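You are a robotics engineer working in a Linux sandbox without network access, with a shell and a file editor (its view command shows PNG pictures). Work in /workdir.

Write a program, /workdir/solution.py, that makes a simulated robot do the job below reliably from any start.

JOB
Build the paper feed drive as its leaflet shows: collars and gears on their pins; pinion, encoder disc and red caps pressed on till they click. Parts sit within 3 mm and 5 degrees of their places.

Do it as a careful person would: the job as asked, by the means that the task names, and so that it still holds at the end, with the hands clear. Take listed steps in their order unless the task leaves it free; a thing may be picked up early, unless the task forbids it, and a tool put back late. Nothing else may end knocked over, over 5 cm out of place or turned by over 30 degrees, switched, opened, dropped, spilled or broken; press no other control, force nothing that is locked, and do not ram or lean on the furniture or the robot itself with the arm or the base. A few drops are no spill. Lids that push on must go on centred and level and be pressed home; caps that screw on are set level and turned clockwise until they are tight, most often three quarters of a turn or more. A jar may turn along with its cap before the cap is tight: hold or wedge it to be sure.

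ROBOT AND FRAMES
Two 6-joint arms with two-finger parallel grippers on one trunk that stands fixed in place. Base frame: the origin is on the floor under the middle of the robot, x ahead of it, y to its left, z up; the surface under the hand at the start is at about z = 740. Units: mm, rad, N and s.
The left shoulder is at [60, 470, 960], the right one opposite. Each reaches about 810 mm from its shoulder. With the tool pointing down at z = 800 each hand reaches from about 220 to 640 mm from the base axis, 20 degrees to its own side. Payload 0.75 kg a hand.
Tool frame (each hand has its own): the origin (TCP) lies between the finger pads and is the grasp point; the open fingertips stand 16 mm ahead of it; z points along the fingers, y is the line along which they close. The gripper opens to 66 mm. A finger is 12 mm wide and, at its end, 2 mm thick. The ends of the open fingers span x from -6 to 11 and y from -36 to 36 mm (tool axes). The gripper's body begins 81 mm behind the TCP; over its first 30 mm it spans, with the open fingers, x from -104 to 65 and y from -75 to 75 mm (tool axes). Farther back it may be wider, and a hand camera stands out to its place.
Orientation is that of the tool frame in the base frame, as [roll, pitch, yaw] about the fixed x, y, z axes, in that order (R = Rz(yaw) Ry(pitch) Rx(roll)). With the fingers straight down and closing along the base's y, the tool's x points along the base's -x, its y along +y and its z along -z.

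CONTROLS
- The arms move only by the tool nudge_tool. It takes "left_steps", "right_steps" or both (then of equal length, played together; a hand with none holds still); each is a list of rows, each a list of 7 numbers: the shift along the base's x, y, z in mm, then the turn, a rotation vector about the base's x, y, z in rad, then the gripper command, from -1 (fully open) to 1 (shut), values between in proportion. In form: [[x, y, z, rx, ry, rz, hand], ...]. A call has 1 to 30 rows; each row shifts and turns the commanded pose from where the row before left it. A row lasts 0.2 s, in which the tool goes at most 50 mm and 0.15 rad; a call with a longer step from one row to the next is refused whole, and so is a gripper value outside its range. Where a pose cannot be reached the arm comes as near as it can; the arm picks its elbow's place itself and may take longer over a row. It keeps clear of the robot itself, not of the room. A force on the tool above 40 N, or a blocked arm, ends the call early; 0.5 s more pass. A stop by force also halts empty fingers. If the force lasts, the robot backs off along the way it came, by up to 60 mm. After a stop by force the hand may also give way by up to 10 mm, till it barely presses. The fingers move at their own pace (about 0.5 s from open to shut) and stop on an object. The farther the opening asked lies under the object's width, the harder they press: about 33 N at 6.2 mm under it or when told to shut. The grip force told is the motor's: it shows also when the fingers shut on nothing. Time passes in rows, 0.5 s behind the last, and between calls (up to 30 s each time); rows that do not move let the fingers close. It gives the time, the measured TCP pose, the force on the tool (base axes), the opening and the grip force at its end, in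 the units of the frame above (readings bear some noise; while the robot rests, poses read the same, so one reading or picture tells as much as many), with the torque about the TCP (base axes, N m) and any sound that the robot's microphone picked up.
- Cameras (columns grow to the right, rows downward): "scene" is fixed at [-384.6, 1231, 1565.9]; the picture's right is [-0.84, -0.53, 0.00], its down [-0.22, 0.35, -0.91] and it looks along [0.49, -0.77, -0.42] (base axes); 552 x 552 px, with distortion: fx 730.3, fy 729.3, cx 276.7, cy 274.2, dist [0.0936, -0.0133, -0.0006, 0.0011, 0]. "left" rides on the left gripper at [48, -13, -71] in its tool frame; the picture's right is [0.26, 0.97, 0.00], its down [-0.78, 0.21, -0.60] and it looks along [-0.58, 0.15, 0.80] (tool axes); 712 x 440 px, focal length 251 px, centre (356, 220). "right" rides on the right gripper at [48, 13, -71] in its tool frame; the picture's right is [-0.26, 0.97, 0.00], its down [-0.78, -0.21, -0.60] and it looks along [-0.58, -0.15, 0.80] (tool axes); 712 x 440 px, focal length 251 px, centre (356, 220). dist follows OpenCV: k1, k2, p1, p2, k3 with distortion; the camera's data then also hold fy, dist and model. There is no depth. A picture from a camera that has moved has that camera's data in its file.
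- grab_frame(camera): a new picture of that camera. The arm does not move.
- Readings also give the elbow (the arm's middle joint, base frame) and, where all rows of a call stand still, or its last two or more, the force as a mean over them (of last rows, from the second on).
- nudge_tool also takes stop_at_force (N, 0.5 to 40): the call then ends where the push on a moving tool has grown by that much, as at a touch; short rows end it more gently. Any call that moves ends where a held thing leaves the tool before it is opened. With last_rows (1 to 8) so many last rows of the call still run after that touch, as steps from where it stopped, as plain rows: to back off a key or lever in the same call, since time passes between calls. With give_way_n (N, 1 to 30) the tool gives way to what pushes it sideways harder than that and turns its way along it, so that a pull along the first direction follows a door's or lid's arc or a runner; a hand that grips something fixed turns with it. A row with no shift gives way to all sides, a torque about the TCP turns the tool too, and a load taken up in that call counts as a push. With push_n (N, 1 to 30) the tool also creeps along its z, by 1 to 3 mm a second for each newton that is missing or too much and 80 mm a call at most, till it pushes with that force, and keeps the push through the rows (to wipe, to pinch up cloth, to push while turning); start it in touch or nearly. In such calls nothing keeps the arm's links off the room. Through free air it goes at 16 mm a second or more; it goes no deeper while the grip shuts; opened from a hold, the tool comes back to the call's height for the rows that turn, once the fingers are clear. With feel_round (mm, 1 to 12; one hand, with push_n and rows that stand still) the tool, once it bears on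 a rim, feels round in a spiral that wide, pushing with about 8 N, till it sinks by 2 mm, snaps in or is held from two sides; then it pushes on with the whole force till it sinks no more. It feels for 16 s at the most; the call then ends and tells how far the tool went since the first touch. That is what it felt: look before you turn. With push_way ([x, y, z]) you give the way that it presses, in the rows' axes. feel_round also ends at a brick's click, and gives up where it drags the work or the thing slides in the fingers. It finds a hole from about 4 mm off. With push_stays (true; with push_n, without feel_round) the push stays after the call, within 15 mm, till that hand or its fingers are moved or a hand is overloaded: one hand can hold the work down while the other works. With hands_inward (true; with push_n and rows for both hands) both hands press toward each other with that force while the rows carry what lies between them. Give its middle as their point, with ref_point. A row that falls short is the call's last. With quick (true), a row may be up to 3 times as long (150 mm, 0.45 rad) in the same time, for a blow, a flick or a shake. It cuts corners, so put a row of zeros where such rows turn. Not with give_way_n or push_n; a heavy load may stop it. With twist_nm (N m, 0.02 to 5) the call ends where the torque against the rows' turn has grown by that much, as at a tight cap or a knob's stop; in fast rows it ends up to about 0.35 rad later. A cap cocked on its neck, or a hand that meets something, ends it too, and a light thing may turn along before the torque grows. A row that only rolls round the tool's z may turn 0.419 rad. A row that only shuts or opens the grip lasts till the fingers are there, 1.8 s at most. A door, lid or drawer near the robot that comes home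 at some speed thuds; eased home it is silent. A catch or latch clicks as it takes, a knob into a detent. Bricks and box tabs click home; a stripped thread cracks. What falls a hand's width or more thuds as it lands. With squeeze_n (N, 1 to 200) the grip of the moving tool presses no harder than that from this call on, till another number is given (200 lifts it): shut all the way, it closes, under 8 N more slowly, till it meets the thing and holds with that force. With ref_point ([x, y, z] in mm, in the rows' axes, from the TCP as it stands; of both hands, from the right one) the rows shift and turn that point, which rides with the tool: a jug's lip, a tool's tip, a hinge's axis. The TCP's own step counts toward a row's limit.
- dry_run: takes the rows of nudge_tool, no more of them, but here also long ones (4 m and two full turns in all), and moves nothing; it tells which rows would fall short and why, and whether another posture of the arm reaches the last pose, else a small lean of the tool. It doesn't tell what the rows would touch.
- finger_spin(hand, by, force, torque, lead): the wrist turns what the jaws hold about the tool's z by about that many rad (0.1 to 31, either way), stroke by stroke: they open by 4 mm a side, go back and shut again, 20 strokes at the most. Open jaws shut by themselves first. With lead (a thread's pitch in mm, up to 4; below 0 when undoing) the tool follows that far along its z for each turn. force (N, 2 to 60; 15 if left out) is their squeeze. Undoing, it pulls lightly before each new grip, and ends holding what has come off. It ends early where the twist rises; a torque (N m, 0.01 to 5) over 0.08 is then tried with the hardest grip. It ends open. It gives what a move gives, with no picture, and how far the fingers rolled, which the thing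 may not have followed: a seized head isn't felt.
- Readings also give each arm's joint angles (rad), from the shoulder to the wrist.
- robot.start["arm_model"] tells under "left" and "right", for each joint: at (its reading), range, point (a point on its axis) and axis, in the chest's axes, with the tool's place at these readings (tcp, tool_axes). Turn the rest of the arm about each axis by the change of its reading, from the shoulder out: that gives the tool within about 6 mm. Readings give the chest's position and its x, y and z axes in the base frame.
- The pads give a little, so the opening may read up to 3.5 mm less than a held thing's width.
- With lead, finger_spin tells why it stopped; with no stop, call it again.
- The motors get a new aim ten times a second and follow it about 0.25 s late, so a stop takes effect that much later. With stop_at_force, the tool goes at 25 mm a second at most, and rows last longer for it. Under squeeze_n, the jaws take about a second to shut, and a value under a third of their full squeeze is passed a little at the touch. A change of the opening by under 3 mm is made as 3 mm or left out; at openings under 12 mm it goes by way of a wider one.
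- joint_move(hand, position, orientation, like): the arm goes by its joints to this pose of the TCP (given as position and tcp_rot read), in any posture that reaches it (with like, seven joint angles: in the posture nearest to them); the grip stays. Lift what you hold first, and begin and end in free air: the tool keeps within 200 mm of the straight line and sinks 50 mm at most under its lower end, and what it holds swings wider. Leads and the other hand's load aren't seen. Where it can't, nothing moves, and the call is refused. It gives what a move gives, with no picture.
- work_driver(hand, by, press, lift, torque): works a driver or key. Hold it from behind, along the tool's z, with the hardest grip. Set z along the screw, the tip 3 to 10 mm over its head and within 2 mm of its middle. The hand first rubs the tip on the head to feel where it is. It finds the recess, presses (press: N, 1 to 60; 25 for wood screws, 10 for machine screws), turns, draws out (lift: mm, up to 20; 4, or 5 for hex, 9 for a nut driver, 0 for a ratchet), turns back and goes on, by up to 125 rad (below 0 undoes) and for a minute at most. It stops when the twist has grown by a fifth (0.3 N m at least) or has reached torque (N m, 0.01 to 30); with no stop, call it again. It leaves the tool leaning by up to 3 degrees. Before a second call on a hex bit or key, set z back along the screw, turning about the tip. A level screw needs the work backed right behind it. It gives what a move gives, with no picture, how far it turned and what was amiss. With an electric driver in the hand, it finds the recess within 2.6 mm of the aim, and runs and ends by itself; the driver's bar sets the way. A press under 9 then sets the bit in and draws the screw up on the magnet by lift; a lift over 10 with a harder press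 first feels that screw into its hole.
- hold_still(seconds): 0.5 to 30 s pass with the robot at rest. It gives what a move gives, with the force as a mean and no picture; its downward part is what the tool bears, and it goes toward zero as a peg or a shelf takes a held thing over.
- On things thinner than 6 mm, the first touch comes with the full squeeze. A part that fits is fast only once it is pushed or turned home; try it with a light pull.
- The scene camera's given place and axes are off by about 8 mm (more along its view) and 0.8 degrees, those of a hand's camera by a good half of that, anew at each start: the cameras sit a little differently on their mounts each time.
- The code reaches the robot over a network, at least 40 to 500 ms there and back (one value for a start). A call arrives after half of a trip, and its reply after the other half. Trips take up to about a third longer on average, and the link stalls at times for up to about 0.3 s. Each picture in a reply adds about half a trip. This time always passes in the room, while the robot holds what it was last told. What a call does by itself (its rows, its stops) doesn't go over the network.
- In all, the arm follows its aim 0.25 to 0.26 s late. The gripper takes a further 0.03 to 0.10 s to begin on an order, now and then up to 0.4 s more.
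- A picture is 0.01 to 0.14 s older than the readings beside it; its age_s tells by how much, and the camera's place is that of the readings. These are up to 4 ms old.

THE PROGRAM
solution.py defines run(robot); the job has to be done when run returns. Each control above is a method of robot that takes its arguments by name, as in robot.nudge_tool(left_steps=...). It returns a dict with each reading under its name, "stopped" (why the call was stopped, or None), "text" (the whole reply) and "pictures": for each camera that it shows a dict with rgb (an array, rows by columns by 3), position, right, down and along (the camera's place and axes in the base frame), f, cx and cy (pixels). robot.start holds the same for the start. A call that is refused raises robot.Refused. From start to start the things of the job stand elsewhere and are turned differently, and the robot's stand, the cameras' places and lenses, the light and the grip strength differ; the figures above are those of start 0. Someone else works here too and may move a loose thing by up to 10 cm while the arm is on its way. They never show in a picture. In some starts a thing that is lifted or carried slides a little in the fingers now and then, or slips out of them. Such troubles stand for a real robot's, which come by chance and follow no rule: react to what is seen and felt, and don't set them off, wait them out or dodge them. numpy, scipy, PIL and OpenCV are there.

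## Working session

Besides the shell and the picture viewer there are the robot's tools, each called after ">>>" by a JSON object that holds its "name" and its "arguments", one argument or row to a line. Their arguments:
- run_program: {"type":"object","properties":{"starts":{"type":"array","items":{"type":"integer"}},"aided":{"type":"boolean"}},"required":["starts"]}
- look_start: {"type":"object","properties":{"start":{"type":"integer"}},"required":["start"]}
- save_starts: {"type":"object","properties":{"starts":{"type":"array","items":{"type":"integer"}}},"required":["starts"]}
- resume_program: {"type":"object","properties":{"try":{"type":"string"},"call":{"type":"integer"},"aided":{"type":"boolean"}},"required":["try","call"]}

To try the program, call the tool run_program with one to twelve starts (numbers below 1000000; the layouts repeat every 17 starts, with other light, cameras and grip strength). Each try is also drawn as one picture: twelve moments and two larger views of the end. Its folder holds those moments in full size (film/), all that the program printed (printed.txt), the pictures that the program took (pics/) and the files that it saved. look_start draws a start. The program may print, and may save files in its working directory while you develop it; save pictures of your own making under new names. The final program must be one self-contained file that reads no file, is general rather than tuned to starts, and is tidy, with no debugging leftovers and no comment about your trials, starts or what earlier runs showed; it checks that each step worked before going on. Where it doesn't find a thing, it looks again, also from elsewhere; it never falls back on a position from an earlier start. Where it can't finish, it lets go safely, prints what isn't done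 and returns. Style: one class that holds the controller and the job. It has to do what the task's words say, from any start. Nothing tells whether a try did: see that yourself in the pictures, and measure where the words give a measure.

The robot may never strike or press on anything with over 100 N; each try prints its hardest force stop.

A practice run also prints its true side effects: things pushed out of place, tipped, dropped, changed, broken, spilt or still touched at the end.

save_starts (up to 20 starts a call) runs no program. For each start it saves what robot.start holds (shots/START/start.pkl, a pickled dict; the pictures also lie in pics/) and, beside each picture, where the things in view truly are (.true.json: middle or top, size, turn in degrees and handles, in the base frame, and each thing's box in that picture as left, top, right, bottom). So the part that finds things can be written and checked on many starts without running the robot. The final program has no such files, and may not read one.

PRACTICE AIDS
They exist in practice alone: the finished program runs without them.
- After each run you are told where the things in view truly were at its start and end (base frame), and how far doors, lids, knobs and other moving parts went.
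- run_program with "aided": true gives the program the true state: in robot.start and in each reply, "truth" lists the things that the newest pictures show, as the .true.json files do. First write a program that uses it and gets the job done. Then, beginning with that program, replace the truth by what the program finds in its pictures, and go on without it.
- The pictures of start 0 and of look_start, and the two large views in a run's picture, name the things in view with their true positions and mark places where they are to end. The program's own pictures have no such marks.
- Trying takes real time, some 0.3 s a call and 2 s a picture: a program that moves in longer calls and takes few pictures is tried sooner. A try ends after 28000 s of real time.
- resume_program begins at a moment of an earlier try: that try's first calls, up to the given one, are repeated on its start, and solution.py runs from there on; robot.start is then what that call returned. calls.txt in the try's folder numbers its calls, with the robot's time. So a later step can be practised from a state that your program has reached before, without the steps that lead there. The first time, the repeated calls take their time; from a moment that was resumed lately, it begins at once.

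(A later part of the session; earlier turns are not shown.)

>>> {"name": "run_program", "arguments": {
  "starts": [0]
}}

```text
start 0: the program ran to its end; ended at 300 s after 181 calls; force stops 15, the hardest at 45 N; side effects: none; picture: runs/013_start0/film.png
truly, at the start (base frame, mm): white gear middle [391.0, -246.0, 755.0], turned 90.0 degrees; black gear middle [466.0, -196.0, 755.0], turned 8.0 degrees; short collar middle [476.0, 147.0, 750.0], turned 32.0 degrees; cream gear middle [550.0, 160.0, 755.0], turned -90.0 degrees; tall collar middle [565.0, 290.0, 749.0], turned -122.0 degrees; orange gear middle [401.0, -157.0, 755.0], turned -95.0 degrees; grey gear middle [562.0, 235.0, 755.0], turned -90.0 degrees; short collar middle [407.0, 251.0, 750.0], turned -25.0 degrees; green gear middle [534.0, -292.0, 755.0], turned -18.0 degrees; tall collar middle [441.0, 178.0, 755.0], turned -19.0 degrees; motor pinion middle [511.0, 240.0, 755.0], turned 9.0 degrees; encoder disc middle [432.0, 100.0, 753.0], turned -83.0 degrees; retaining cap middle [542.0, -221.0, 752.0], turned 164.0 degrees; retaining cap middle [423.0, 216.0, 752.0], turned -16.0 degrees; retaining cap middle [467.0, 227.0, 752.0], turned -155.0 degrees; retaining cap middle [406.0, 164.0, 752.0], turned 38.0 degrees
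truly, at the end (base frame, mm): white gear middle [391.0, -246.0, 755.0], turned 90.0 degrees; black gear middle [466.0, -196.0, 755.0], turned 8.0 degrees; short collar middle [476.0, 147.0, 750.0], turned 32.0 degrees; cream gear middle [550.0, 160.0, 755.0], turned -90.0 degrees; tall collar middle [565.0, 290.0, 749.0], turned -122.0 degrees; orange gear middle [513.0, -53.0, 765.0], turned -92.0 degrees; grey gear middle [562.0, 235.0, 755.0], turned -90.0 degrees; short collar middle [407.0, 251.0, 750.0], turned -25.0 degrees; green gear middle [534.0, -292.0, 755.0], turned -18.0 degrees; tall collar middle [441.0, 178.0, 755.0], turned -18.0 degrees; motor pinion middle [524.0, -29.0, 765.0], turned -13.0 degrees; encoder disc middle [524.0, -29.0, 781.0], turned -88.0 degrees; retaining cap middle [542.0, -221.0, 752.0], turned 164.0 degrees; retaining cap middle [513.0, -53.0, 781.0], turned -30.0 degrees; retaining cap middle [467.0, 227.0, 752.0], turned -155.0 degrees; retaining cap middle [406.0, 164.0, 752.0], turned 39.0 degrees
```

```bash
cd /workdir && cat runs/013_start0/out.txt | sed "s/, \"\(left\|right\) joints allow[^\"]*\"//"
```

```text
 look 374 0.78 [ 1.28 -0.84 -6.02] [-0.91 -0.7  -1.41]
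above tip [-125.28 -134.24   53.43] open 30.0 F [ 0.6  1.2 -1.6] load None
 look 35 0.74 [ 3.39 -0.05 -0.51] [-0.25 -0.34 -0.26]
orange gear [ 400.49 -156.09  745.96] 0.6248119335888446
 drew 1
near tip [-123.4  -134.95   26.21] open 30.0 F [ 1.2  0.8 -1.7] load None
 look 27 0.54 [-0.11  0.06  0.05] [0.02 0.01 0.06]
orange gear [ 400.71 -156.26  745.9 ] 0.550020303060815
 drew 2
down tip [-125.2  -133.08    7.81] open 30.0 F [-1.  -1.2 -2.2] load None
want [-122.66 -135.6     8.46]
down tip [-125.2  -133.08    7.81] open 30.0 F [-1.  -1.2 -2.2] load None
shut tip [-124.31 -133.92    8.39] open 14.3 F [0.6 0.5 0.1] load (array([-124.29, -136.26,   -0.1 ]), array([0., 0.]))
   | None | ['time: 27.0']
 look 19 0.5 [ 0.18 -0.07 -0.06] [-0.02 -0.02 -0.02]
 held 0.51 [ 0.31  2.23 -0.04] [ 0.    0.01 -0.  ] top in tool [ 9.02 -0.1   4.41]
 drew 3
lifted tip [-120.88 -133.37   95.61] open 14.3 F [4.2 4.2 0.7] load (array([-121.25, -133.47,   87.07]), array([-1.16, -0.35]))
motor
   hover [-0.28 -6.24  0.55] [0.29 1.07] [-7.4 -9.1 -0.5]
        look [-1.11  1.34  0.68] held 0.63 [ 0.31 -0.28 -0.31] [-0.33  4.17]
   low   [-0.41  3.2   2.29] [-0.01 -0.22] [ 1.2  1.7 -1.3]
   low   [-1.02  1.53  0.26] [-0.02 -0.05] [ 8.6  9.9 -3.2]
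   low   [-1.02  0.48  0.66] [0.16 0.08] [ 1.2 -0.7 -3.5]
   low   [-0.27  1.36  2.2 ] [-0.06 -0.13] [ 0.3 -1.6 -2.1]
        look [-0.11  0.3  -0.27] held 0.53 [ 0.61  0.04 -0.07] [0.3  0.02]
   down  [ 1.39  1.92 -0.  ] [-0.22 -0.52] [-7.4 -8.3  0.8]
   low   [0.29 1.37 3.75] [-0.02 -0.38] [ 4.1  3.5 -2.9]
   low   [-0.19 -0.75  3.16] [0.09 0.17] [-2.3 -3.5 -0.9]
        look [ 0.01 -0.08 -0.16] held 0.53 [ 0.24 -0.19 -0.15] [-0.27  6.76]
   down  [ 1.11  0.58 -0.84] [-0.26  0.13] [-4.5 -4.3  3.4]
   low   [ 0.24 -0.5   3.23] [-0.02  0.13] [-5.2 -4.7 -1.7]
        look [ 0.19 -0.05  0.18] held 0.54 [ 0.49  0.11 -0.25] [0.23 3.25]
   down  [-0.45 -0.83 -7.05] [0.26 0.46] [-6.4 -6.7 -2.7]
grey
   hover [-0.57 -1.69  8.14] [0.42 0.1 ] [-5.8 -5.8 -2.7]
        look [0.19 0.11 0.13] held 0.54 [ 0.26 -0.26 -0.12] [-0.36  6.84]
   low   [-0.84  3.07  3.43] [-0.14 -0.18] [-2.5 -2.9 -3.1]
   low   [-0.53  2.02  3.38] [ 0.08 -0.09] [-0.4 -0.1 -2.1]
   low   [1.53 1.23 3.88] [-0.34 -0.15] [ 4.9  4.1 -2.1]
   low   [ 0.52 -0.24  2.45] [-0.28 -0.13] [ 0.2  0.9 -3.1]
        look [-0.02  0.06  0.17] held 0.55 [ 0.48 -0.07  0.09] [0.2  3.07]
   down  [ 1.42  2.31 -0.71] [-0.47 -0.45] [-0.7 -0.6 -0.8]
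   low   [ 1.33 -0.04  4.52] [-0.25  0.02] [ 1.9 -0.6 -0.2]
   low   [-0.04  0.39  3.47] [-0.05 -0.01] [ 4.3  3.9 -1.5]
        look [-0.23 -0.01 -0.11] held 0.51 [ 0.51 -0.05  0.  ] [0.01 3.32]
   down  [-0.2  -0.01 -7.08] [0.06 0.15] [ 6.6  6.1 -3.1]
white
   hover [-2.3  -1.36  5.66] [0.34 0.55] [-4.6 -5.6 -2.7]
        look [0.35 0.16 0.1 ] held 0.44 [ 0.3  -0.19 -0.02] [-0.16  6.22]
   low   [2.74 1.65 4.58] [-0.26 -0.42] [ 9.6 10.6 -3. ]
   low   [1.6  0.42 5.15] [-0.26 -0.38] [ 1.   1.8 -2.9]
   low   [ 1.63 -1.28  4.46] [-0.18  0.07] [-4.5 -6.  -0.8]
   low   [1.8  0.63 3.8 ] [-0.43 -0.46] [ 8.1 10.2 -2.1]
        look [-0.26  0.29 -0.27] held 0.53 [ 0.51  0.1  -0.29] [0.36 3.43]
   down  [ 0.29  1.03 -0.49] [-0.14 -0.35] [ -9.6 -11.3   0.5]
   low   [0.84 0.69 3.1 ] [0.1  0.06] [ 7.8  9.2 -2. ]
   low   [0.55 0.94 4.9 ] [-0.1  -0.16] [-1.  -1.  -2.2]
   low   [-0.09  0.13  1.77] [ 0.03 -0.04] [ 9.1 10.6 -2. ]
        look [ 0.02  0.01 -0.04] held 0.57 [ 0.48  0.09 -0.23] [0.22 3.75]
   down  [-0.19 -0.54 -5.94] [-0.07  0.  ] [ 0.3  0.  -2.2]
green
   hover [-0.11  0.17  8.58] [ 0.13 -0.16] [ 8.2  8.  -3.5]
        look [ 0.12 -0.17  0.01] held 0.52 [ 0.4   0.11 -0.13] [0.27 4.15]
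   low   [-0.86  0.64  5.96] [-0.16 -0.01] [-3.5 -3.9 -1.9]
   low   [-0.68 -0.08  1.74] [0.08 0.13] [ 1.1 -0.9 -2.4]
        look [ 0.19 -0.1   0.2 ] held 0.52 [ 0.42 -0.08 -0.02] [-0.13  4.46]
   down  [-0.48  0.42 -6.05] [0.12 0.17] [ 2.6  1.6 -3.7]
orange
   hover [-2.97 -1.01  8.19] [0.37 0.36] [-2.3 -2.2 -2.2]
        look [0.17 0.51 0.52] held 0.54 [ 0.48  0.09 -0.13] [0.49 3.43]
   low   [ 3.72 -1.17  3.09] [-0.34 -0.26] [ 0.5  0.4 -4.1]
   low   [2.1 0.6 8.6] [-0.35 -0.54] [-6.7 -7.   0.3]
   low   [1.34 0.34 3.99] [ 0.08 -0.19] [-8.4 -8.8 -0.2]
   low   [1.79 0.82 4.93] [-0.03 -0.24] [-3.9 -3.8  0. ]
        look [-0.29 -0.47 -0.28] held 0.51 [ 0.47  0.13 -0.14] [0.38 3.04]
   down  [ 1.88  2.61 -0.46] [-0.64 -0.33] [-0.5 -1.   3.1]
   low   [-0.98  0.65  1.09] [ 0.11 -0.01] [-2.3 -1.7 -3.1]
   low   [0.34 0.06 2.  ] [ 0.01 -0.05] [ 3.4  4.2 -1.5]
        look [0.17 0.14 0.1 ] held 0.57 [0.41 0.08 0.12] [0.29 3.53]
   down  [ 1.06  0.46 -1.29] [-0.49 -0.28] [1.8 1.8 1.8]
   low   [ 0.67 -0.45  3.24] [-0.43  0.14] [ 0.4  0.1 -1.1]
        look [-0.11 -0.19  0.05] held 0.54 [0.38 0.09 0.11] [0.26 3.5 ]
   down  [ 1.77  2.49 -0.42] [-0.74 -0.51] [3.5 3.3 0.1]
   low   [-0.86 -0.33  0.95] [0.   0.25] [-2.6 -2.7 -2.4]
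        look [-0.1   0.04 -0.  ] held 0.5 [ 0.48 -0.13  0.05] [0.02 4.36]
   down  [ 0.12 -0.14 -6.35] [-0.06  0.15] [ 2.3  2.  -1.6]
        look [0.05 0.11 0.02] held 0.49 [ 0.43 -0.2  -0.18] [-0.24  5.45]
   deep [  0.19   0.1  -12.42] [-0.13  0.01] [-4.1 -4.8 -1.7]
open tip [-10.59 -33.2   33.97] open 21.0 F [-1.6  0.3 -1.1] load (array([-11.11, -33.36,  25.44]), array([-0.11,  0.01]))
   | None | ['time: 127.2']
 look 388 0.69 [ 0.33  0.02 -0.2 ] [ 0.01  0.01 -0.05]
 drew 4
 look 477 0.68 [ 0.84  4.06 -6.28] [ 1.36  0.01 -0.77]
above tip [-15.53 260.04  55.13] open 30.0 F [ 1.9 -1.6 -0.4] load None
 look 205 0.58 [ 4.2   1.27 -0.91] [ 0.45 -0.27  0.31]
motor pinion [511.15 240.75 745.96] 0.83849881952514
 drew 5
near tip [-11.53 260.61  27.36] open 30.0 F [ 2.2 -1.9 -0.1] load None
 look 89 0.66 [-0.31  0.05  0.15] [-0.02  0.01 -0.05]
motor pinion [511.43 240.53 745.93] 0.6945858958504865
 drew 6
down tip [-14.38 260.44   7.32] open 30.0 F [ 2.  -2.4 -2. ] load None
want [-11.88 260.32   8.05]
down tip [-14.61 260.9    6.02] open 30.0 F [-3.6  3.6 -0.4] load None
shut tip [-13.23 260.8    7.08] open 14.0 F [-0.3  1.2  0.5] load (array([-13.57, 260.53,  -0.07]), array([ 0., -0.]))
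   | None | ['time: 154.6']
 look 18 0.74 [ 0.09 -0.05 -0.01] [-0.   -0.01  0.03]
 held 0.77 [0.98 0.41 0.01] [-0. -0. -0.] top in tool [11.19 -0.1   4.04]
 drew 7
lifted tip [ -8.45 263.61  93.48] open 14.0 F [ 2.9 -1.5 -0.6] load (array([ -7.64, 263.69,  86.36]), array([-1.05, -0.47]))
motor
   hover [1.36 3.87 3.29] [-0.45 -1.06] [-6.9 10.4 -0.6]
        look [ 2.14 -1.36  1.49] held 0.6 [ 0.25  0.09 -0.  ] [-0.09 -1.72]
   low   [ 6.82  5.24 -0.57] [-0.16  0.23] [ 1.8 -2.  -3.3]
   low   [-0.77 -0.55  1.39] [-0.08 -0.29] [-0.9 -0.5 -2.3]
        look [0.25 0.03 0.12] held 0.63 [0.14 0.01 0.1 ] [-0.13  0.04]
   down  [-0.13  0.62 -5.9 ] [ 0.01 -0.05] [-3.   4.7 -0.7]
   pre   [-0.13  0.62 -5.9 ] [ 0.01 -0.05] [-3.   4.7 -0.7]
F=2 tip [-1.76 -8.76 32.82] open 14.0 F [ 1.3 -0.9  6.3] load (array([-1.13, -8.94, 25.68]), array([ 0.05, -0.35]))
   | None | ['time: 169.6']
   dq [ 1.11  5.91  8.06 -6.05 -8.07  4.11] [-1.11 31.07  9.97 10.91 18.5  -4.11] tau [-0.    1.34  0.77  0.08  0.18 -0.  ]
   pre   [ -1.2    1.11 -12.02] [ 0.05 -0.35] [ 1.3 -0.9  6.3]
F=2 tip [-1.62 -8.65 27.82] open 14.0 F [0.5 0.3 6.3] load (array([-0.98, -8.8 , 20.69]), array([-0.04, -0.53]))
   | None | ['time: 171.2']
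   dq [ 1.45  5.17  5.63 -7.79 -3.78  1.69] [-1.45 31.81 12.37 12.63 14.17 -1.69] tau [-0.    1.34  0.76  0.08  0.18 -0.  ]
   pre   [ -1.05   1.25 -17.01] [-0.04 -0.53] [0.5 0.3 6.3]
F=5 tip [-1.48 -9.02 25.16] open 14.0 F [ 13.7 -16.9  17.8] load (array([-0.81, -9.19, 18.02]), array([-0.27, -0.47]))
   | None | ['time: 173.3']
   dq [ 1.28 -0.55 10.65 -7.82 -7.89 -4.51] [-1.28 66.33 23.66 19.87 29.71  4.51] tau [-0.    3.36  1.91  0.2   0.44  0.  ]
   pre   [ -0.88   0.86 -19.68] [-0.27 -0.47] [ 13.7 -16.9  17.8]
F=5 tip [-1.49 -9.03 25.05] open 14.0 F [  7.9 -10.7  21. ] load (array([-0.81, -9.2 , 17.92]), array([-0.27, -0.47]))
   | None | ['time: 174.6']
   dq [ 1.11 -5.25 11.13 -5.74 -4.22 -7.9 ] [-1.11 71.03 23.15 17.76 26.01  7.9 ] tau [-0.    3.36  1.9   0.2   0.44 -0.  ]
   pre   [ -0.88   0.85 -19.78] [-0.27 -0.47] [  7.9 -10.7  21. ]
F=10 tip [-1.58 -9.04 25.26] open 14.0 F [-7.6  9.9  1.3] load (array([-0.88, -9.2 , 18.13]), array([-0.41, -0.61]))
   | stopped in row 7 (left hand): the force on the tool passed its limit at 41 N (the readings are from after the stop); the commanded pose is now the measured one | ['time: 176.6', 'stops so far: 1, the hardest at 41 N', 'stopped in row 7 (left hand): the force on the tool passed its limit at 41 N (the readings are from after the stop); the commanded pose is now the measured one']
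   dq [  1.62  -6.32  12.58  -8.02  -4.74 -10.79] [ -1.62 120.09  48.88  28.3   44.94  10.79] tau [-0.    6.72  3.81  0.39  0.88 -0.  ]
   pre   [ -0.95   0.85 -19.57] [-0.41 -0.61] [-7.6  9.9  1.3]
F=15 tip [-1.45 -9.48 25.15] open 14.0 F [-7.3  9.9  0.5] load (array([-0.69, -9.65, 18.02]), array([-0.92, -0.47]))
   | stopped in row 11 (left hand): the force on the tool passed its limit at 41 N (the readings are from after the stop); the commanded pose is now the measured one | ['time: 179.5', 'stops so far: 2, the hardest at 41 N', 'stopped in row 11 (left hand): the force on the tool passed its limit at 41 N (the readings are from after the stop); the commanded pose is now the measured one']
   dq [  2.93  -9.45  23.8  -18.74 -19.72  -4.23] [ -2.93 171.23  64.86  47.21  78.34   4.23] tau [-0.   10.08  5.71  0.59  1.33  0.  ]
   pre   [ -0.76   0.4  -19.68] [-0.92 -0.47] [-7.3  9.9  0.5]
F=20 tip [-1.23 -9.53 25.24] open 14.0 F [-8.8 10.7  0.4] load (array([-0.4 , -9.71, 18.12]), array([-1.5 , -0.44]))
   | stopped in row 11 (left hand): the force on the tool passed its limit at 40 N (the readings are from after the stop); the commanded pose is now the measured one | ['time: 182.4', 'stops so far: 3, the hardest at 41 N', 'stopped in row 11 (left hand): the force on the tool passed its limit at 40 N (the readings are from after the stop); the commanded pose is now the measured one']
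   dq [  3.73 -14.48  37.09 -29.91 -34.81  -1.75] [ -3.73 224.26  78.77  66.55 111.84   1.75] tau [-0.   13.44  7.61  0.79  1.77  0.  ]
   pre   [ -0.47   0.34 -19.58] [-1.5  -0.44] [-8.8 10.7  0.4]
F=25 tip [-1.29 -9.43 25.16] open 14.0 F [-8.7 10.5  1.9] load (array([-0.43, -9.58, 18.05]), array([-1.76, -0.68]))
   | stopped in row 10 (left hand): the force on the tool passed its limit at 40 N (the readings are from after the stop); the commanded pose is now the measured one | ['time: 185.0', 'stops so far: 4, the hardest at 41 N', 'stopped in row 10 (left hand): the force on the tool passed its limit at 40 N (the readings are from after the stop); the commanded pose is now the measured one']
   dq [  4.72 -15.04  39.69 -36.05 -36.75  -3.32] [ -4.72 272.81 103.37  80.87 132.2    3.32] tau [-0.   16.8   9.52  0.98  2.21  0.  ]
   pre   [ -0.5    0.47 -19.65] [-1.76 -0.68] [-8.7 10.5  1.9]
F=30 tip [-1.28 -9.34 25.18] open 14.0 F [-8.2 10.2  2. ] load (array([-0.4 , -9.47, 18.06]), array([-1.93, -0.85]))
   | stopped in row 13 (left hand): the force on the tool passed its limit at 41 N (the readings are from after the stop); the commanded pose is now the measured one | ['time: 188.2', 'stops so far: 5, the hardest at 41 N', 'stopped in row 13 (left hand): the force on the tool passed its limit at 41 N (the readings are from after the stop); the commanded pose is now the measured one']
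   dq [  5.1  -15.66  41.12 -39.06 -37.57  -6.36] [ -5.1  321.44 129.12  92.06 151.43   6.36] tau [-0.   20.16 11.42  1.18  2.65 -0.  ]
        look [0.55 0.01 0.18] held 0.55 [ 0.41 -0.15  0.12] [-0.16 -4.72]
   end   [ -0.09   0.63 -19.46] [-1.92 -0.94] [-8.2 10.2  2. ]
        look [-0.58  0.35 -0.42] held 0.54 [ 0.57 -0.17  0.1 ] [-0.18 -3.62]
   relax [  0.74  -0.44 -19.69] [-2.25 -0.33] [  7.5 -12.4  -1. ]
open tip [  0.77 -11.24  25.97] open 21.0 F [ 4.8 -6.3 -3.5] load (array([  1.72, -11.47,  18.87]), array([-2.56, -0.05]))
   | None | ['time: 191.2', 'stops so far: 5, the hardest at 41 N']
 look 377 0.69 [ 0.13 -0.15  0.51] [ 0.01 -0.05  0.05]
 drew 8
above tip [-104.43  234.99   58.17] open 26.9 F [ 1.5 -0.4 -1.7] load None
 look 83 0.78 [-0.84 -0.29 -0.61] [-0.03  0.09 -0.02]
retaining cap [422.91 216.63 746.  ] 0.98330335636244
 drew 9
near tip [-102.27  237.7    22.38] open 26.9 F [-2.   2.6 -0.5] load None
 look 38 0.59 [ 0.03 -0.41 -0.19] [-0.04 -0.02  0.05]
retaining cap [423.05 216.33 745.99] 0.793365226791542
 drew 10
down tip [-102.06  235.82    3.22] open 26.9 F [ 0.5 -0.8 -0.4] load None
want [-100.3   235.89    4.05]
down tip [-99.87 234.21   4.79] open 26.9 F [ 1.7 -1.8 -1.7] load None
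shut tip [-99.44 234.09   5.21] open 11.8 F [ 1.7 -1.   0.8] load (array([-101.95,  236.33,   -0.01]), array([-0.,  0.]))
   | None | ['time: 211.0', 'stops so far: 5, the hardest at 41 N']
 look 28 0.28 [ 0.   -0.29 -0.18] [-0.03 -0.   -0.01]
 held 0.8 [ 0.81 -1.01  0.01] [0. 0. 0.] top in tool [ 6.72 -0.45  6.07]
 drew 11
lifted tip [-94.99 233.57  93.8 ] open 11.8 F [ 1.2 -2.1 -1.6] load (array([-96.93, 234.66,  88.57]), array([-0.72, -0.38]))
orange
   hover [ 8.55  8.1  -4.6 ] [-0.59 -0.62] [  9.8 -12.9  -1.4]
        look [-0.22  0.55 -0.74] held 0.89 [ 0.23 -0.3  -0.  ] [0.09 0.67]
   low   [-17.19 -11.91  -1.65] [ 0.12 -0.53] [-0.4  0.3 -1.4]
   low   [ 1.02 -1.51  5.42] [-0.21  0.3 ] [  8.4 -12.1  -0.6]
   low   [-0.24 -1.02  4.86] [0.17 0.01] [-10.   12.2   0. ]
   low   [-0.65 -0.47  0.08] [0.03 0.13] [ 11.6 -16.   -2.6]
        look [0.16 0.01 0.6 ] held 0.91 [ 0.22 -0.3   0.08] [0.09 0.18]
   down  [-0.36  0.55 -5.38] [0.03 0.01] [ 14.4 -18.8  -3. ]
   pre   [-0.36  0.55 -5.38] [0.03 0.01] [ 14.4 -18.8  -3. ]
F=2 tip [-10.77 -33.9   32.35] open 11.8 F [  8.1 -10.2   7. ] load (array([-12.45, -32.4 ,  27.14]), array([-0.13, -0.03]))
   | None | ['time: 230.2', 'stops so far: 5, the hardest at 41 N']
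   dq [  1.29  -4.33  27.24 -11.66 -21.5   15.39] [ -1.29  44.27 -11.45  16.57  32.7  -15.39] tau [-0.    1.37  0.78  0.08  0.19 -0.  ]
   pre   [ -1.31   1.63 -10.56] [-0.13 -0.03] [  8.1 -10.2   7. ]
F=5 tip [-10.42 -34.28  31.15] open 11.8 F [ 11.2 -14.5  21. ] load (array([-12.09, -32.78,  25.93]), array([-0.08,  0.06]))
   | None | ['time: 232.3', 'heard: snap', 'stops so far: 5, the hardest at 41 N']
   dq [ -0.26  -9.89  24.81  -3.52 -16.56   3.33] [ 0.26 79.2   7.66 15.76 39.61 -3.33] tau [-0.    3.43  1.95  0.2   0.46  0.  ]
   pre   [ -0.95   1.25 -11.77] [-0.08  0.06] [ 11.2 -14.5  21. ]
F=10 tip [-10.68 -34.1   30.66] open 11.8 F [-10.1  13.6  -0.1] load (array([-12.34, -32.58,  25.45]), array([-0.25, -0.02]))
   | stopped in row 5 (left hand): the force on the tool passed its limit at 40 N (the readings are from after the stop); the commanded pose is now the measured one | ['time: 234.1', 'stops so far: 6, the hardest at 41 N', 'stopped in row 5 (left hand): the force on the tool passed its limit at 40 N (the readings are from after the stop); the commanded pose is now the measured one']
   dq [  0.26 -14.27  31.94  -6.64 -20.42   2.34] [ -0.26 132.54  28.36  27.18  62.79  -2.34] tau [-0.    6.85  3.9   0.4   0.93 -0.  ]
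   pre   [ -1.2    1.45 -12.25] [-0.25 -0.02] [-10.1  13.6  -0.1]
F=15 tip [-10.75 -33.94  30.47] open 11.8 F [-11.7  17.6   0.3] load (array([-12.4 , -32.42,  25.26]), array([-0.3 , -0.11]))
   | stopped in row 10 (left hand): the force on the tool passed its limit at 40 N (the readings are from after the stop); the commanded pose is now the measured one | ['time: 236.7', 'stops so far: 7, the hardest at 41 N', 'stopped in row 10 (left hand): the force on the tool passed its limit at 40 N (the readings are from after the stop); the commanded pose is now the measured one']
   dq [  1.26 -14.11  30.61 -10.69 -17.3    7.54] [ -1.26 181.33  57.52  39.55  79.    -7.54] tau [-0.   10.28  5.85  0.6   1.39 -0.  ]
   pre   [ -1.26   1.61 -12.44] [-0.3  -0.11] [-11.7  17.6   0.3]
F=20 tip [-10.81 -33.97  30.5 ] open 11.8 F [-12.1  17.2  -0.5] load (array([-12.45, -32.45,  25.28]), array([-0.45, -0.03]))
   | stopped in row 11 (left hand): the force on the tool passed its limit at 40 N (the readings are from after the stop); the commanded pose is now the measured one | ['time: 239.5', 'stops so far: 8, the hardest at 41 N', 'stopped in row 11 (left hand): the force on the tool passed its limit at 40 N (the readings are from after the stop); the commanded pose is now the measured one']
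   dq [  1.42 -17.38  37.69 -13.15 -23.94   8.5 ] [ -1.42 233.55  78.27  50.32 104.96  -8.5 ] tau [-0.   13.71  7.79  0.8   1.86 -0.  ]
   pre   [ -1.31   1.58 -12.42] [-0.45 -0.03] [-12.1  17.2  -0.5]
F=25 tip [-10.77 -33.95  30.52] open 11.8 F [-11.9  16.3   1. ] load (array([-12.39, -32.43,  25.3 ]), array([-0.6 , -0.06]))
   | stopped in row 10 (left hand): the force on the tool passed its limit at 40 N (the readings are from after the stop); the commanded pose is now the measured one | ['time: 242.2', 'stops so far: 9, the hardest at 41 N', 'stopped in row 10 (left hand): the force on the tool passed its limit at 40 N (the readings are from after the stop); the commanded pose is now the measured one']
   dq [  2.12 -18.01  39.78 -17.45 -25.92  11.63] [ -2.12 283.14 104.01  62.94 126.27 -11.63] tau [-0.   17.13  9.74  1.    2.32 -0.  ]
   pre   [ -1.25   1.6  -12.4 ] [-0.6  -0.06] [-11.9  16.3   1. ]
F=30 tip [-10.73 -33.97  30.55] open 11.8 F [-12.5  16.7  -0.4] load (array([-12.33, -32.45,  25.32]), array([-0.76,  0.02]))
   | stopped in row 11 (left hand): the force on the tool passed its limit at 40 N (the readings are from after the stop); the commanded pose is now the measured one | ['time: 244.9', 'stops so far: 10, the hardest at 41 N', 'stopped in row 11 (left hand): the force on the tool passed its limit at 40 N (the readings are from after the stop); the commanded pose is now the measured one']
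   dq [  2.31 -20.27  45.55 -20.56 -31.97  13.9 ] [ -2.31 334.35 126.07  74.37 151.65 -13.9 ] tau [-0.   20.56 11.69  1.2   2.78 -0.  ]
        look [ 0.85 -0.42  0.75] held 0.59 [ 0.13 -0.08 -0.01] [0.02 0.3 ]
   end   [ -0.56   1.22 -11.63] [-0.85  0.14] [-12.5  16.7  -0.4]
        look [ 0.18 -0.1   0.  ] held 0.86 [ 0.72 -0.25  0.16] [0.07 0.73]
   relax [ -0.36   1.04 -11.62] [-0.83  0.22] [ 11.4 -15.5  -3.2]
open tip [ -9.68 -33.66  31.22] open 18.8 F [ 10.1 -14.6  -2.8] load (array([-11.28, -32.15,  25.98]), array([-0.89,  0.09]))
   | None | ['time: 248.3', 'stops so far: 10, the hardest at 41 N']
 look 396 0.54 [ 0.6   0.24 -0.88] [ 0.22 -0.12 -0.09]
 drew 12
above tip [-94.56 122.    55.33] open 27.7 F [ 2.  -2.5 -3. ] load None
 look 54 0.62 [ 0.25 -0.06  0.26] [0.   0.   0.16]
encoder disc [432.77  99.98 746.09] 0.6841166609145156
 drew 13
near tip [-90.98 119.8   21.28] open 27.7 F [ 0.5  0.  -5.9] load None
 look 28 0.46 [ 0.05  0.12 -0.07] [0.04 0.01 0.07]
encoder disc [433.01  99.65 746.13] 0.705352322050255
 drew 14
down tip [-90.78 119.05   6.19] open 27.7 F [-0.9 -0.2 -3. ] load None
want [-90.45 118.93   5.05]
down tip [-90.78 119.05   6.19] open 27.7 F [-0.9 -0.2 -3. ] load None
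shut tip [-89.89 118.94   6.67] open 12.9 F [ 1.  0. -1.] load (array([-91.99, 119.65,   0.13]), array([-0.,  0.]))
   | None | ['time: 262.3', 'stops so far: 10, the hardest at 41 N']
 look 20 0.4 [ 0.11  0.21 -0.19] [ 0.06 -0.    0.06]
 held 0.82 [0.86 0.34 0.07] [ 0. -0. -0.] top in tool [ 7.83 -0.08  5.89]
 drew 15
lifted tip [-86.86 117.27  99.51] open 12.9 F [-2.2  3.6  0.5] load (array([-87.98, 117.83,  93.02]), array([-0.56,  0.71]))
motor
   hover [-1.44  0.49 -1.26] [ 0.27 -0.35] [-1.4  2.  -1.2]
        look [-0.06 -0.67  0.76] held 0.47 [-0.08 -0.21 -0.13] [-0.17  1.43]
   low   [ 1.16 -0.12  2.52] [0.06 0.31] [-4.2  5.6 -0.9]
   low   [ 2.36 -1.83  6.78] [-0.26  0.56] [ 6.  -7.4  0. ]
   low   [-0.27  0.64  2.52] [-0.1  -0.43] [-3.8  5.9 -0.9]
        look [ 0.04 -0.15 -0.09] held 0.46 [-0.09 -0.22 -0.18] [-0.18  1.27]
   down  [-0.4   0.37 -5.89] [ 0.18 -0.09] [ 10.3 -14.3  -1.5]
   pre   [-0.4   0.37 -5.89] [ 0.18 -0.09] [ 10.3 -14.3  -1.5]
F=2 tip [  1.03 -10.12  35.82] open 12.9 F [ 5.7 -5.8  8.8] load (array([-0.11, -9.42, 29.35]), array([-0.09,  0.03]))
   | None | ['time: 278.5', 'stops so far: 10, the hardest at 41 N']
   dq [ -1.07  -1.09  11.48  -1.06 -12.83  -2.13] [ 1.07 40.75  4.36  5.95 23.55  2.13] tau [-0.    1.35  0.77  0.08  0.18  0.  ]
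   pre   [-0.18  0.63 -8.35] [-0.09  0.03] [ 5.7 -5.8  8.8]
F=5 tip [  0.91 -10.2   35.06] open 12.9 F [-1.2  2.8 19.8] load (array([-0.19, -9.49, 28.59]), array([-0.38, -0.05]))
   | None | ['time: 280.4', 'stops so far: 10, the hardest at 41 N']
   dq [  0.38  -5.54  16.09  -7.96 -14.65   0.87] [-0.38 74.03 16.18 20.16 36.97 -0.87] tau [-0.    3.36  1.92  0.2   0.45 -0.  ]
   pre   [-0.26  0.56 -9.11] [-0.38 -0.05] [-1.2  2.8 19.8]
F=10 tip [ 0.19 -9.85 33.24] open 12.9 F [-9.2 11.8 -1.1] load (array([-0.93, -9.14, 26.76]), array([-0.22,  0.04]))
   | stopped in row 5 (left hand): the force on the tool passed its limit at 40 N (the readings are from after the stop); the commanded pose is now the measured one | ['time: 282.1', 'heard: snap, snap', 'stops so far: 11, the hardest at 41 N', 'stopped in row 5 (left hand): the force on the tool passed its limit at 40 N (the readings are from after the stop); the commanded pose is now the measured one']
   dq [ -0.3   -7.49  22.99  -3.89 -19.67  -1.67] [  0.3  124.05  36.67  24.41  60.75   1.67] tau [-0.    6.73  3.84  0.4   0.9   0.  ]
   pre   [ -1.     0.91 -10.94] [-0.22  0.04] [-9.2 11.8 -1.1]
F=15 tip [ 0.22 -9.96 33.06] open 12.9 F [-10.3  12.    0.5] load (array([-0.89, -9.25, 26.58]), array([-0.34,  0.04]))
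   | stopped in row 12 (left hand): the force on the tool passed its limit at 40 N (the readings are from after the stop); the commanded pose is now the measured one | ['time: 285.1', 'stops so far: 12, the hardest at 41 N', 'stopped in row 12 (left hand): the force on the tool passed its limit at 40 N (the readings are from after the stop); the commanded pose is now the measured one']
   dq [  0.03 -10.96  25.06  -5.38 -19.87  -2.26] [ -0.03 175.58  61.93  34.18  79.67   2.26] tau [-0.   10.09  5.75  0.6   1.35 -0.  ]
   pre   [ -0.96   0.8  -11.12] [-0.34  0.04] [-10.3  12.    0.5]
F=20 tip [ 0.07 -9.85 33.09] open 12.9 F [-8.  11.2  0.3] load (array([-1.  , -9.13, 26.61]), array([-0.57, -0.01]))
   | stopped in row 11 (left hand): the force on the tool passed its limit at 40 N (the readings are from after the stop); the commanded pose is now the measured one | ['time: 288.0', 'stops so far: 13, the hardest at 41 N', 'stopped in row 11 (left hand): the force on the tool passed its limit at 40 N (the readings are from after the stop); the commanded pose is now the measured one']
   dq [  0.99 -13.33  30.32 -11.48 -23.9    1.2 ] [ -0.99 226.02  84.04  48.58 102.44  -1.2 ] tau [-0.   13.46  7.66  0.8   1.8   0.  ]
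   pre   [ -1.07   0.92 -11.09] [-0.57 -0.01] [-8.  11.2  0.3]
F=25 tip [ 0.03 -9.68 33.03] open 12.9 F [-7.6 10.3  1. ] load (array([-1.02, -8.96, 26.54]), array([-0.82,  0.  ]))
   | stopped in row 13 (left hand): the force on the tool passed its limit at 44 N (the readings are from after the stop); the commanded pose is now the measured one | ['time: 291.3', 'stops so far: 14, the hardest at 44 N', 'stopped in row 13 (left hand): the force on the tool passed its limit at 44 N (the readings are from after the stop); the commanded pose is now the measured one']
   dq [  1.15 -16.55  38.82 -16.24 -32.43   1.82] [ -1.15 277.3  102.92  61.65 129.73  -1.82] tau [-0.   16.82  9.58  1.    2.25  0.  ]
   pre   [ -1.09   1.09 -11.16] [-0.82  0.  ] [-7.6 10.3  1. ]
F=30 tip [-0.01 -9.77 32.96] open 12.9 F [-7.5  9.3  2.2] load (array([-1.04, -9.05, 26.47]), array([-1.02, -0.01]))
   | stopped in row 13 (left hand): the force on the tool passed its limit at 45 N (the readings are from after the stop); the commanded pose is now the measured one | ['time: 294.6', 'stops so far: 15, the hardest at 45 N', 'stopped in row 13 (left hand): the force on the tool passed its limit at 45 N (the readings are from after the stop); the commanded pose is now the measured one']
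   dq [  2.05 -17.64  42.28 -21.67 -36.27   5.51] [ -2.05 326.45 126.82  75.38 152.31  -5.51] tau [-0.   20.19 11.5   1.2   2.7   0.  ]
        look [0.2  0.02 0.19] held 0.44 [ 1.13 -0.18  0.18] [-0.18  1.96]
   end   [ -0.97   1.01 -11.06] [-1.03 -0.01] [-7.5  9.3  2.2]
        look [ 0.1   0.02 -0.03] held 0.42 [ 1.13 -0.2   0.2 ] [-0.17  1.81]
   relax [ -0.96   1.01 -10.99] [-0.92  0.04] [-5.9  5.7 -0.7]
open tip [ 0.46 -9.4  33.6 ] open 19.9 F [-5.2  7.7  0.9] load (array([-0.57, -8.68, 27.11]), array([-0.99, -0.1 ]))
   | None | ['time: 297.4', 'stops so far: 15, the hardest at 45 N']
 look 379 0.52 [ 0.07  0.2  -0.63] [0.18 0.04 0.02]
 drew 16
```

```bash
cd /workdir && ls && wc -l *.py
```

```text
__pycache__
core.py
dbg.py
exp.py
lib.py
main.py
pics
runs
shots
solution.py
start0
tmp
  313 core.py
   34 dbg.py
   78 exp.py
   64 lib.py
  198 main.py
   14 solution.py
  701 total
```

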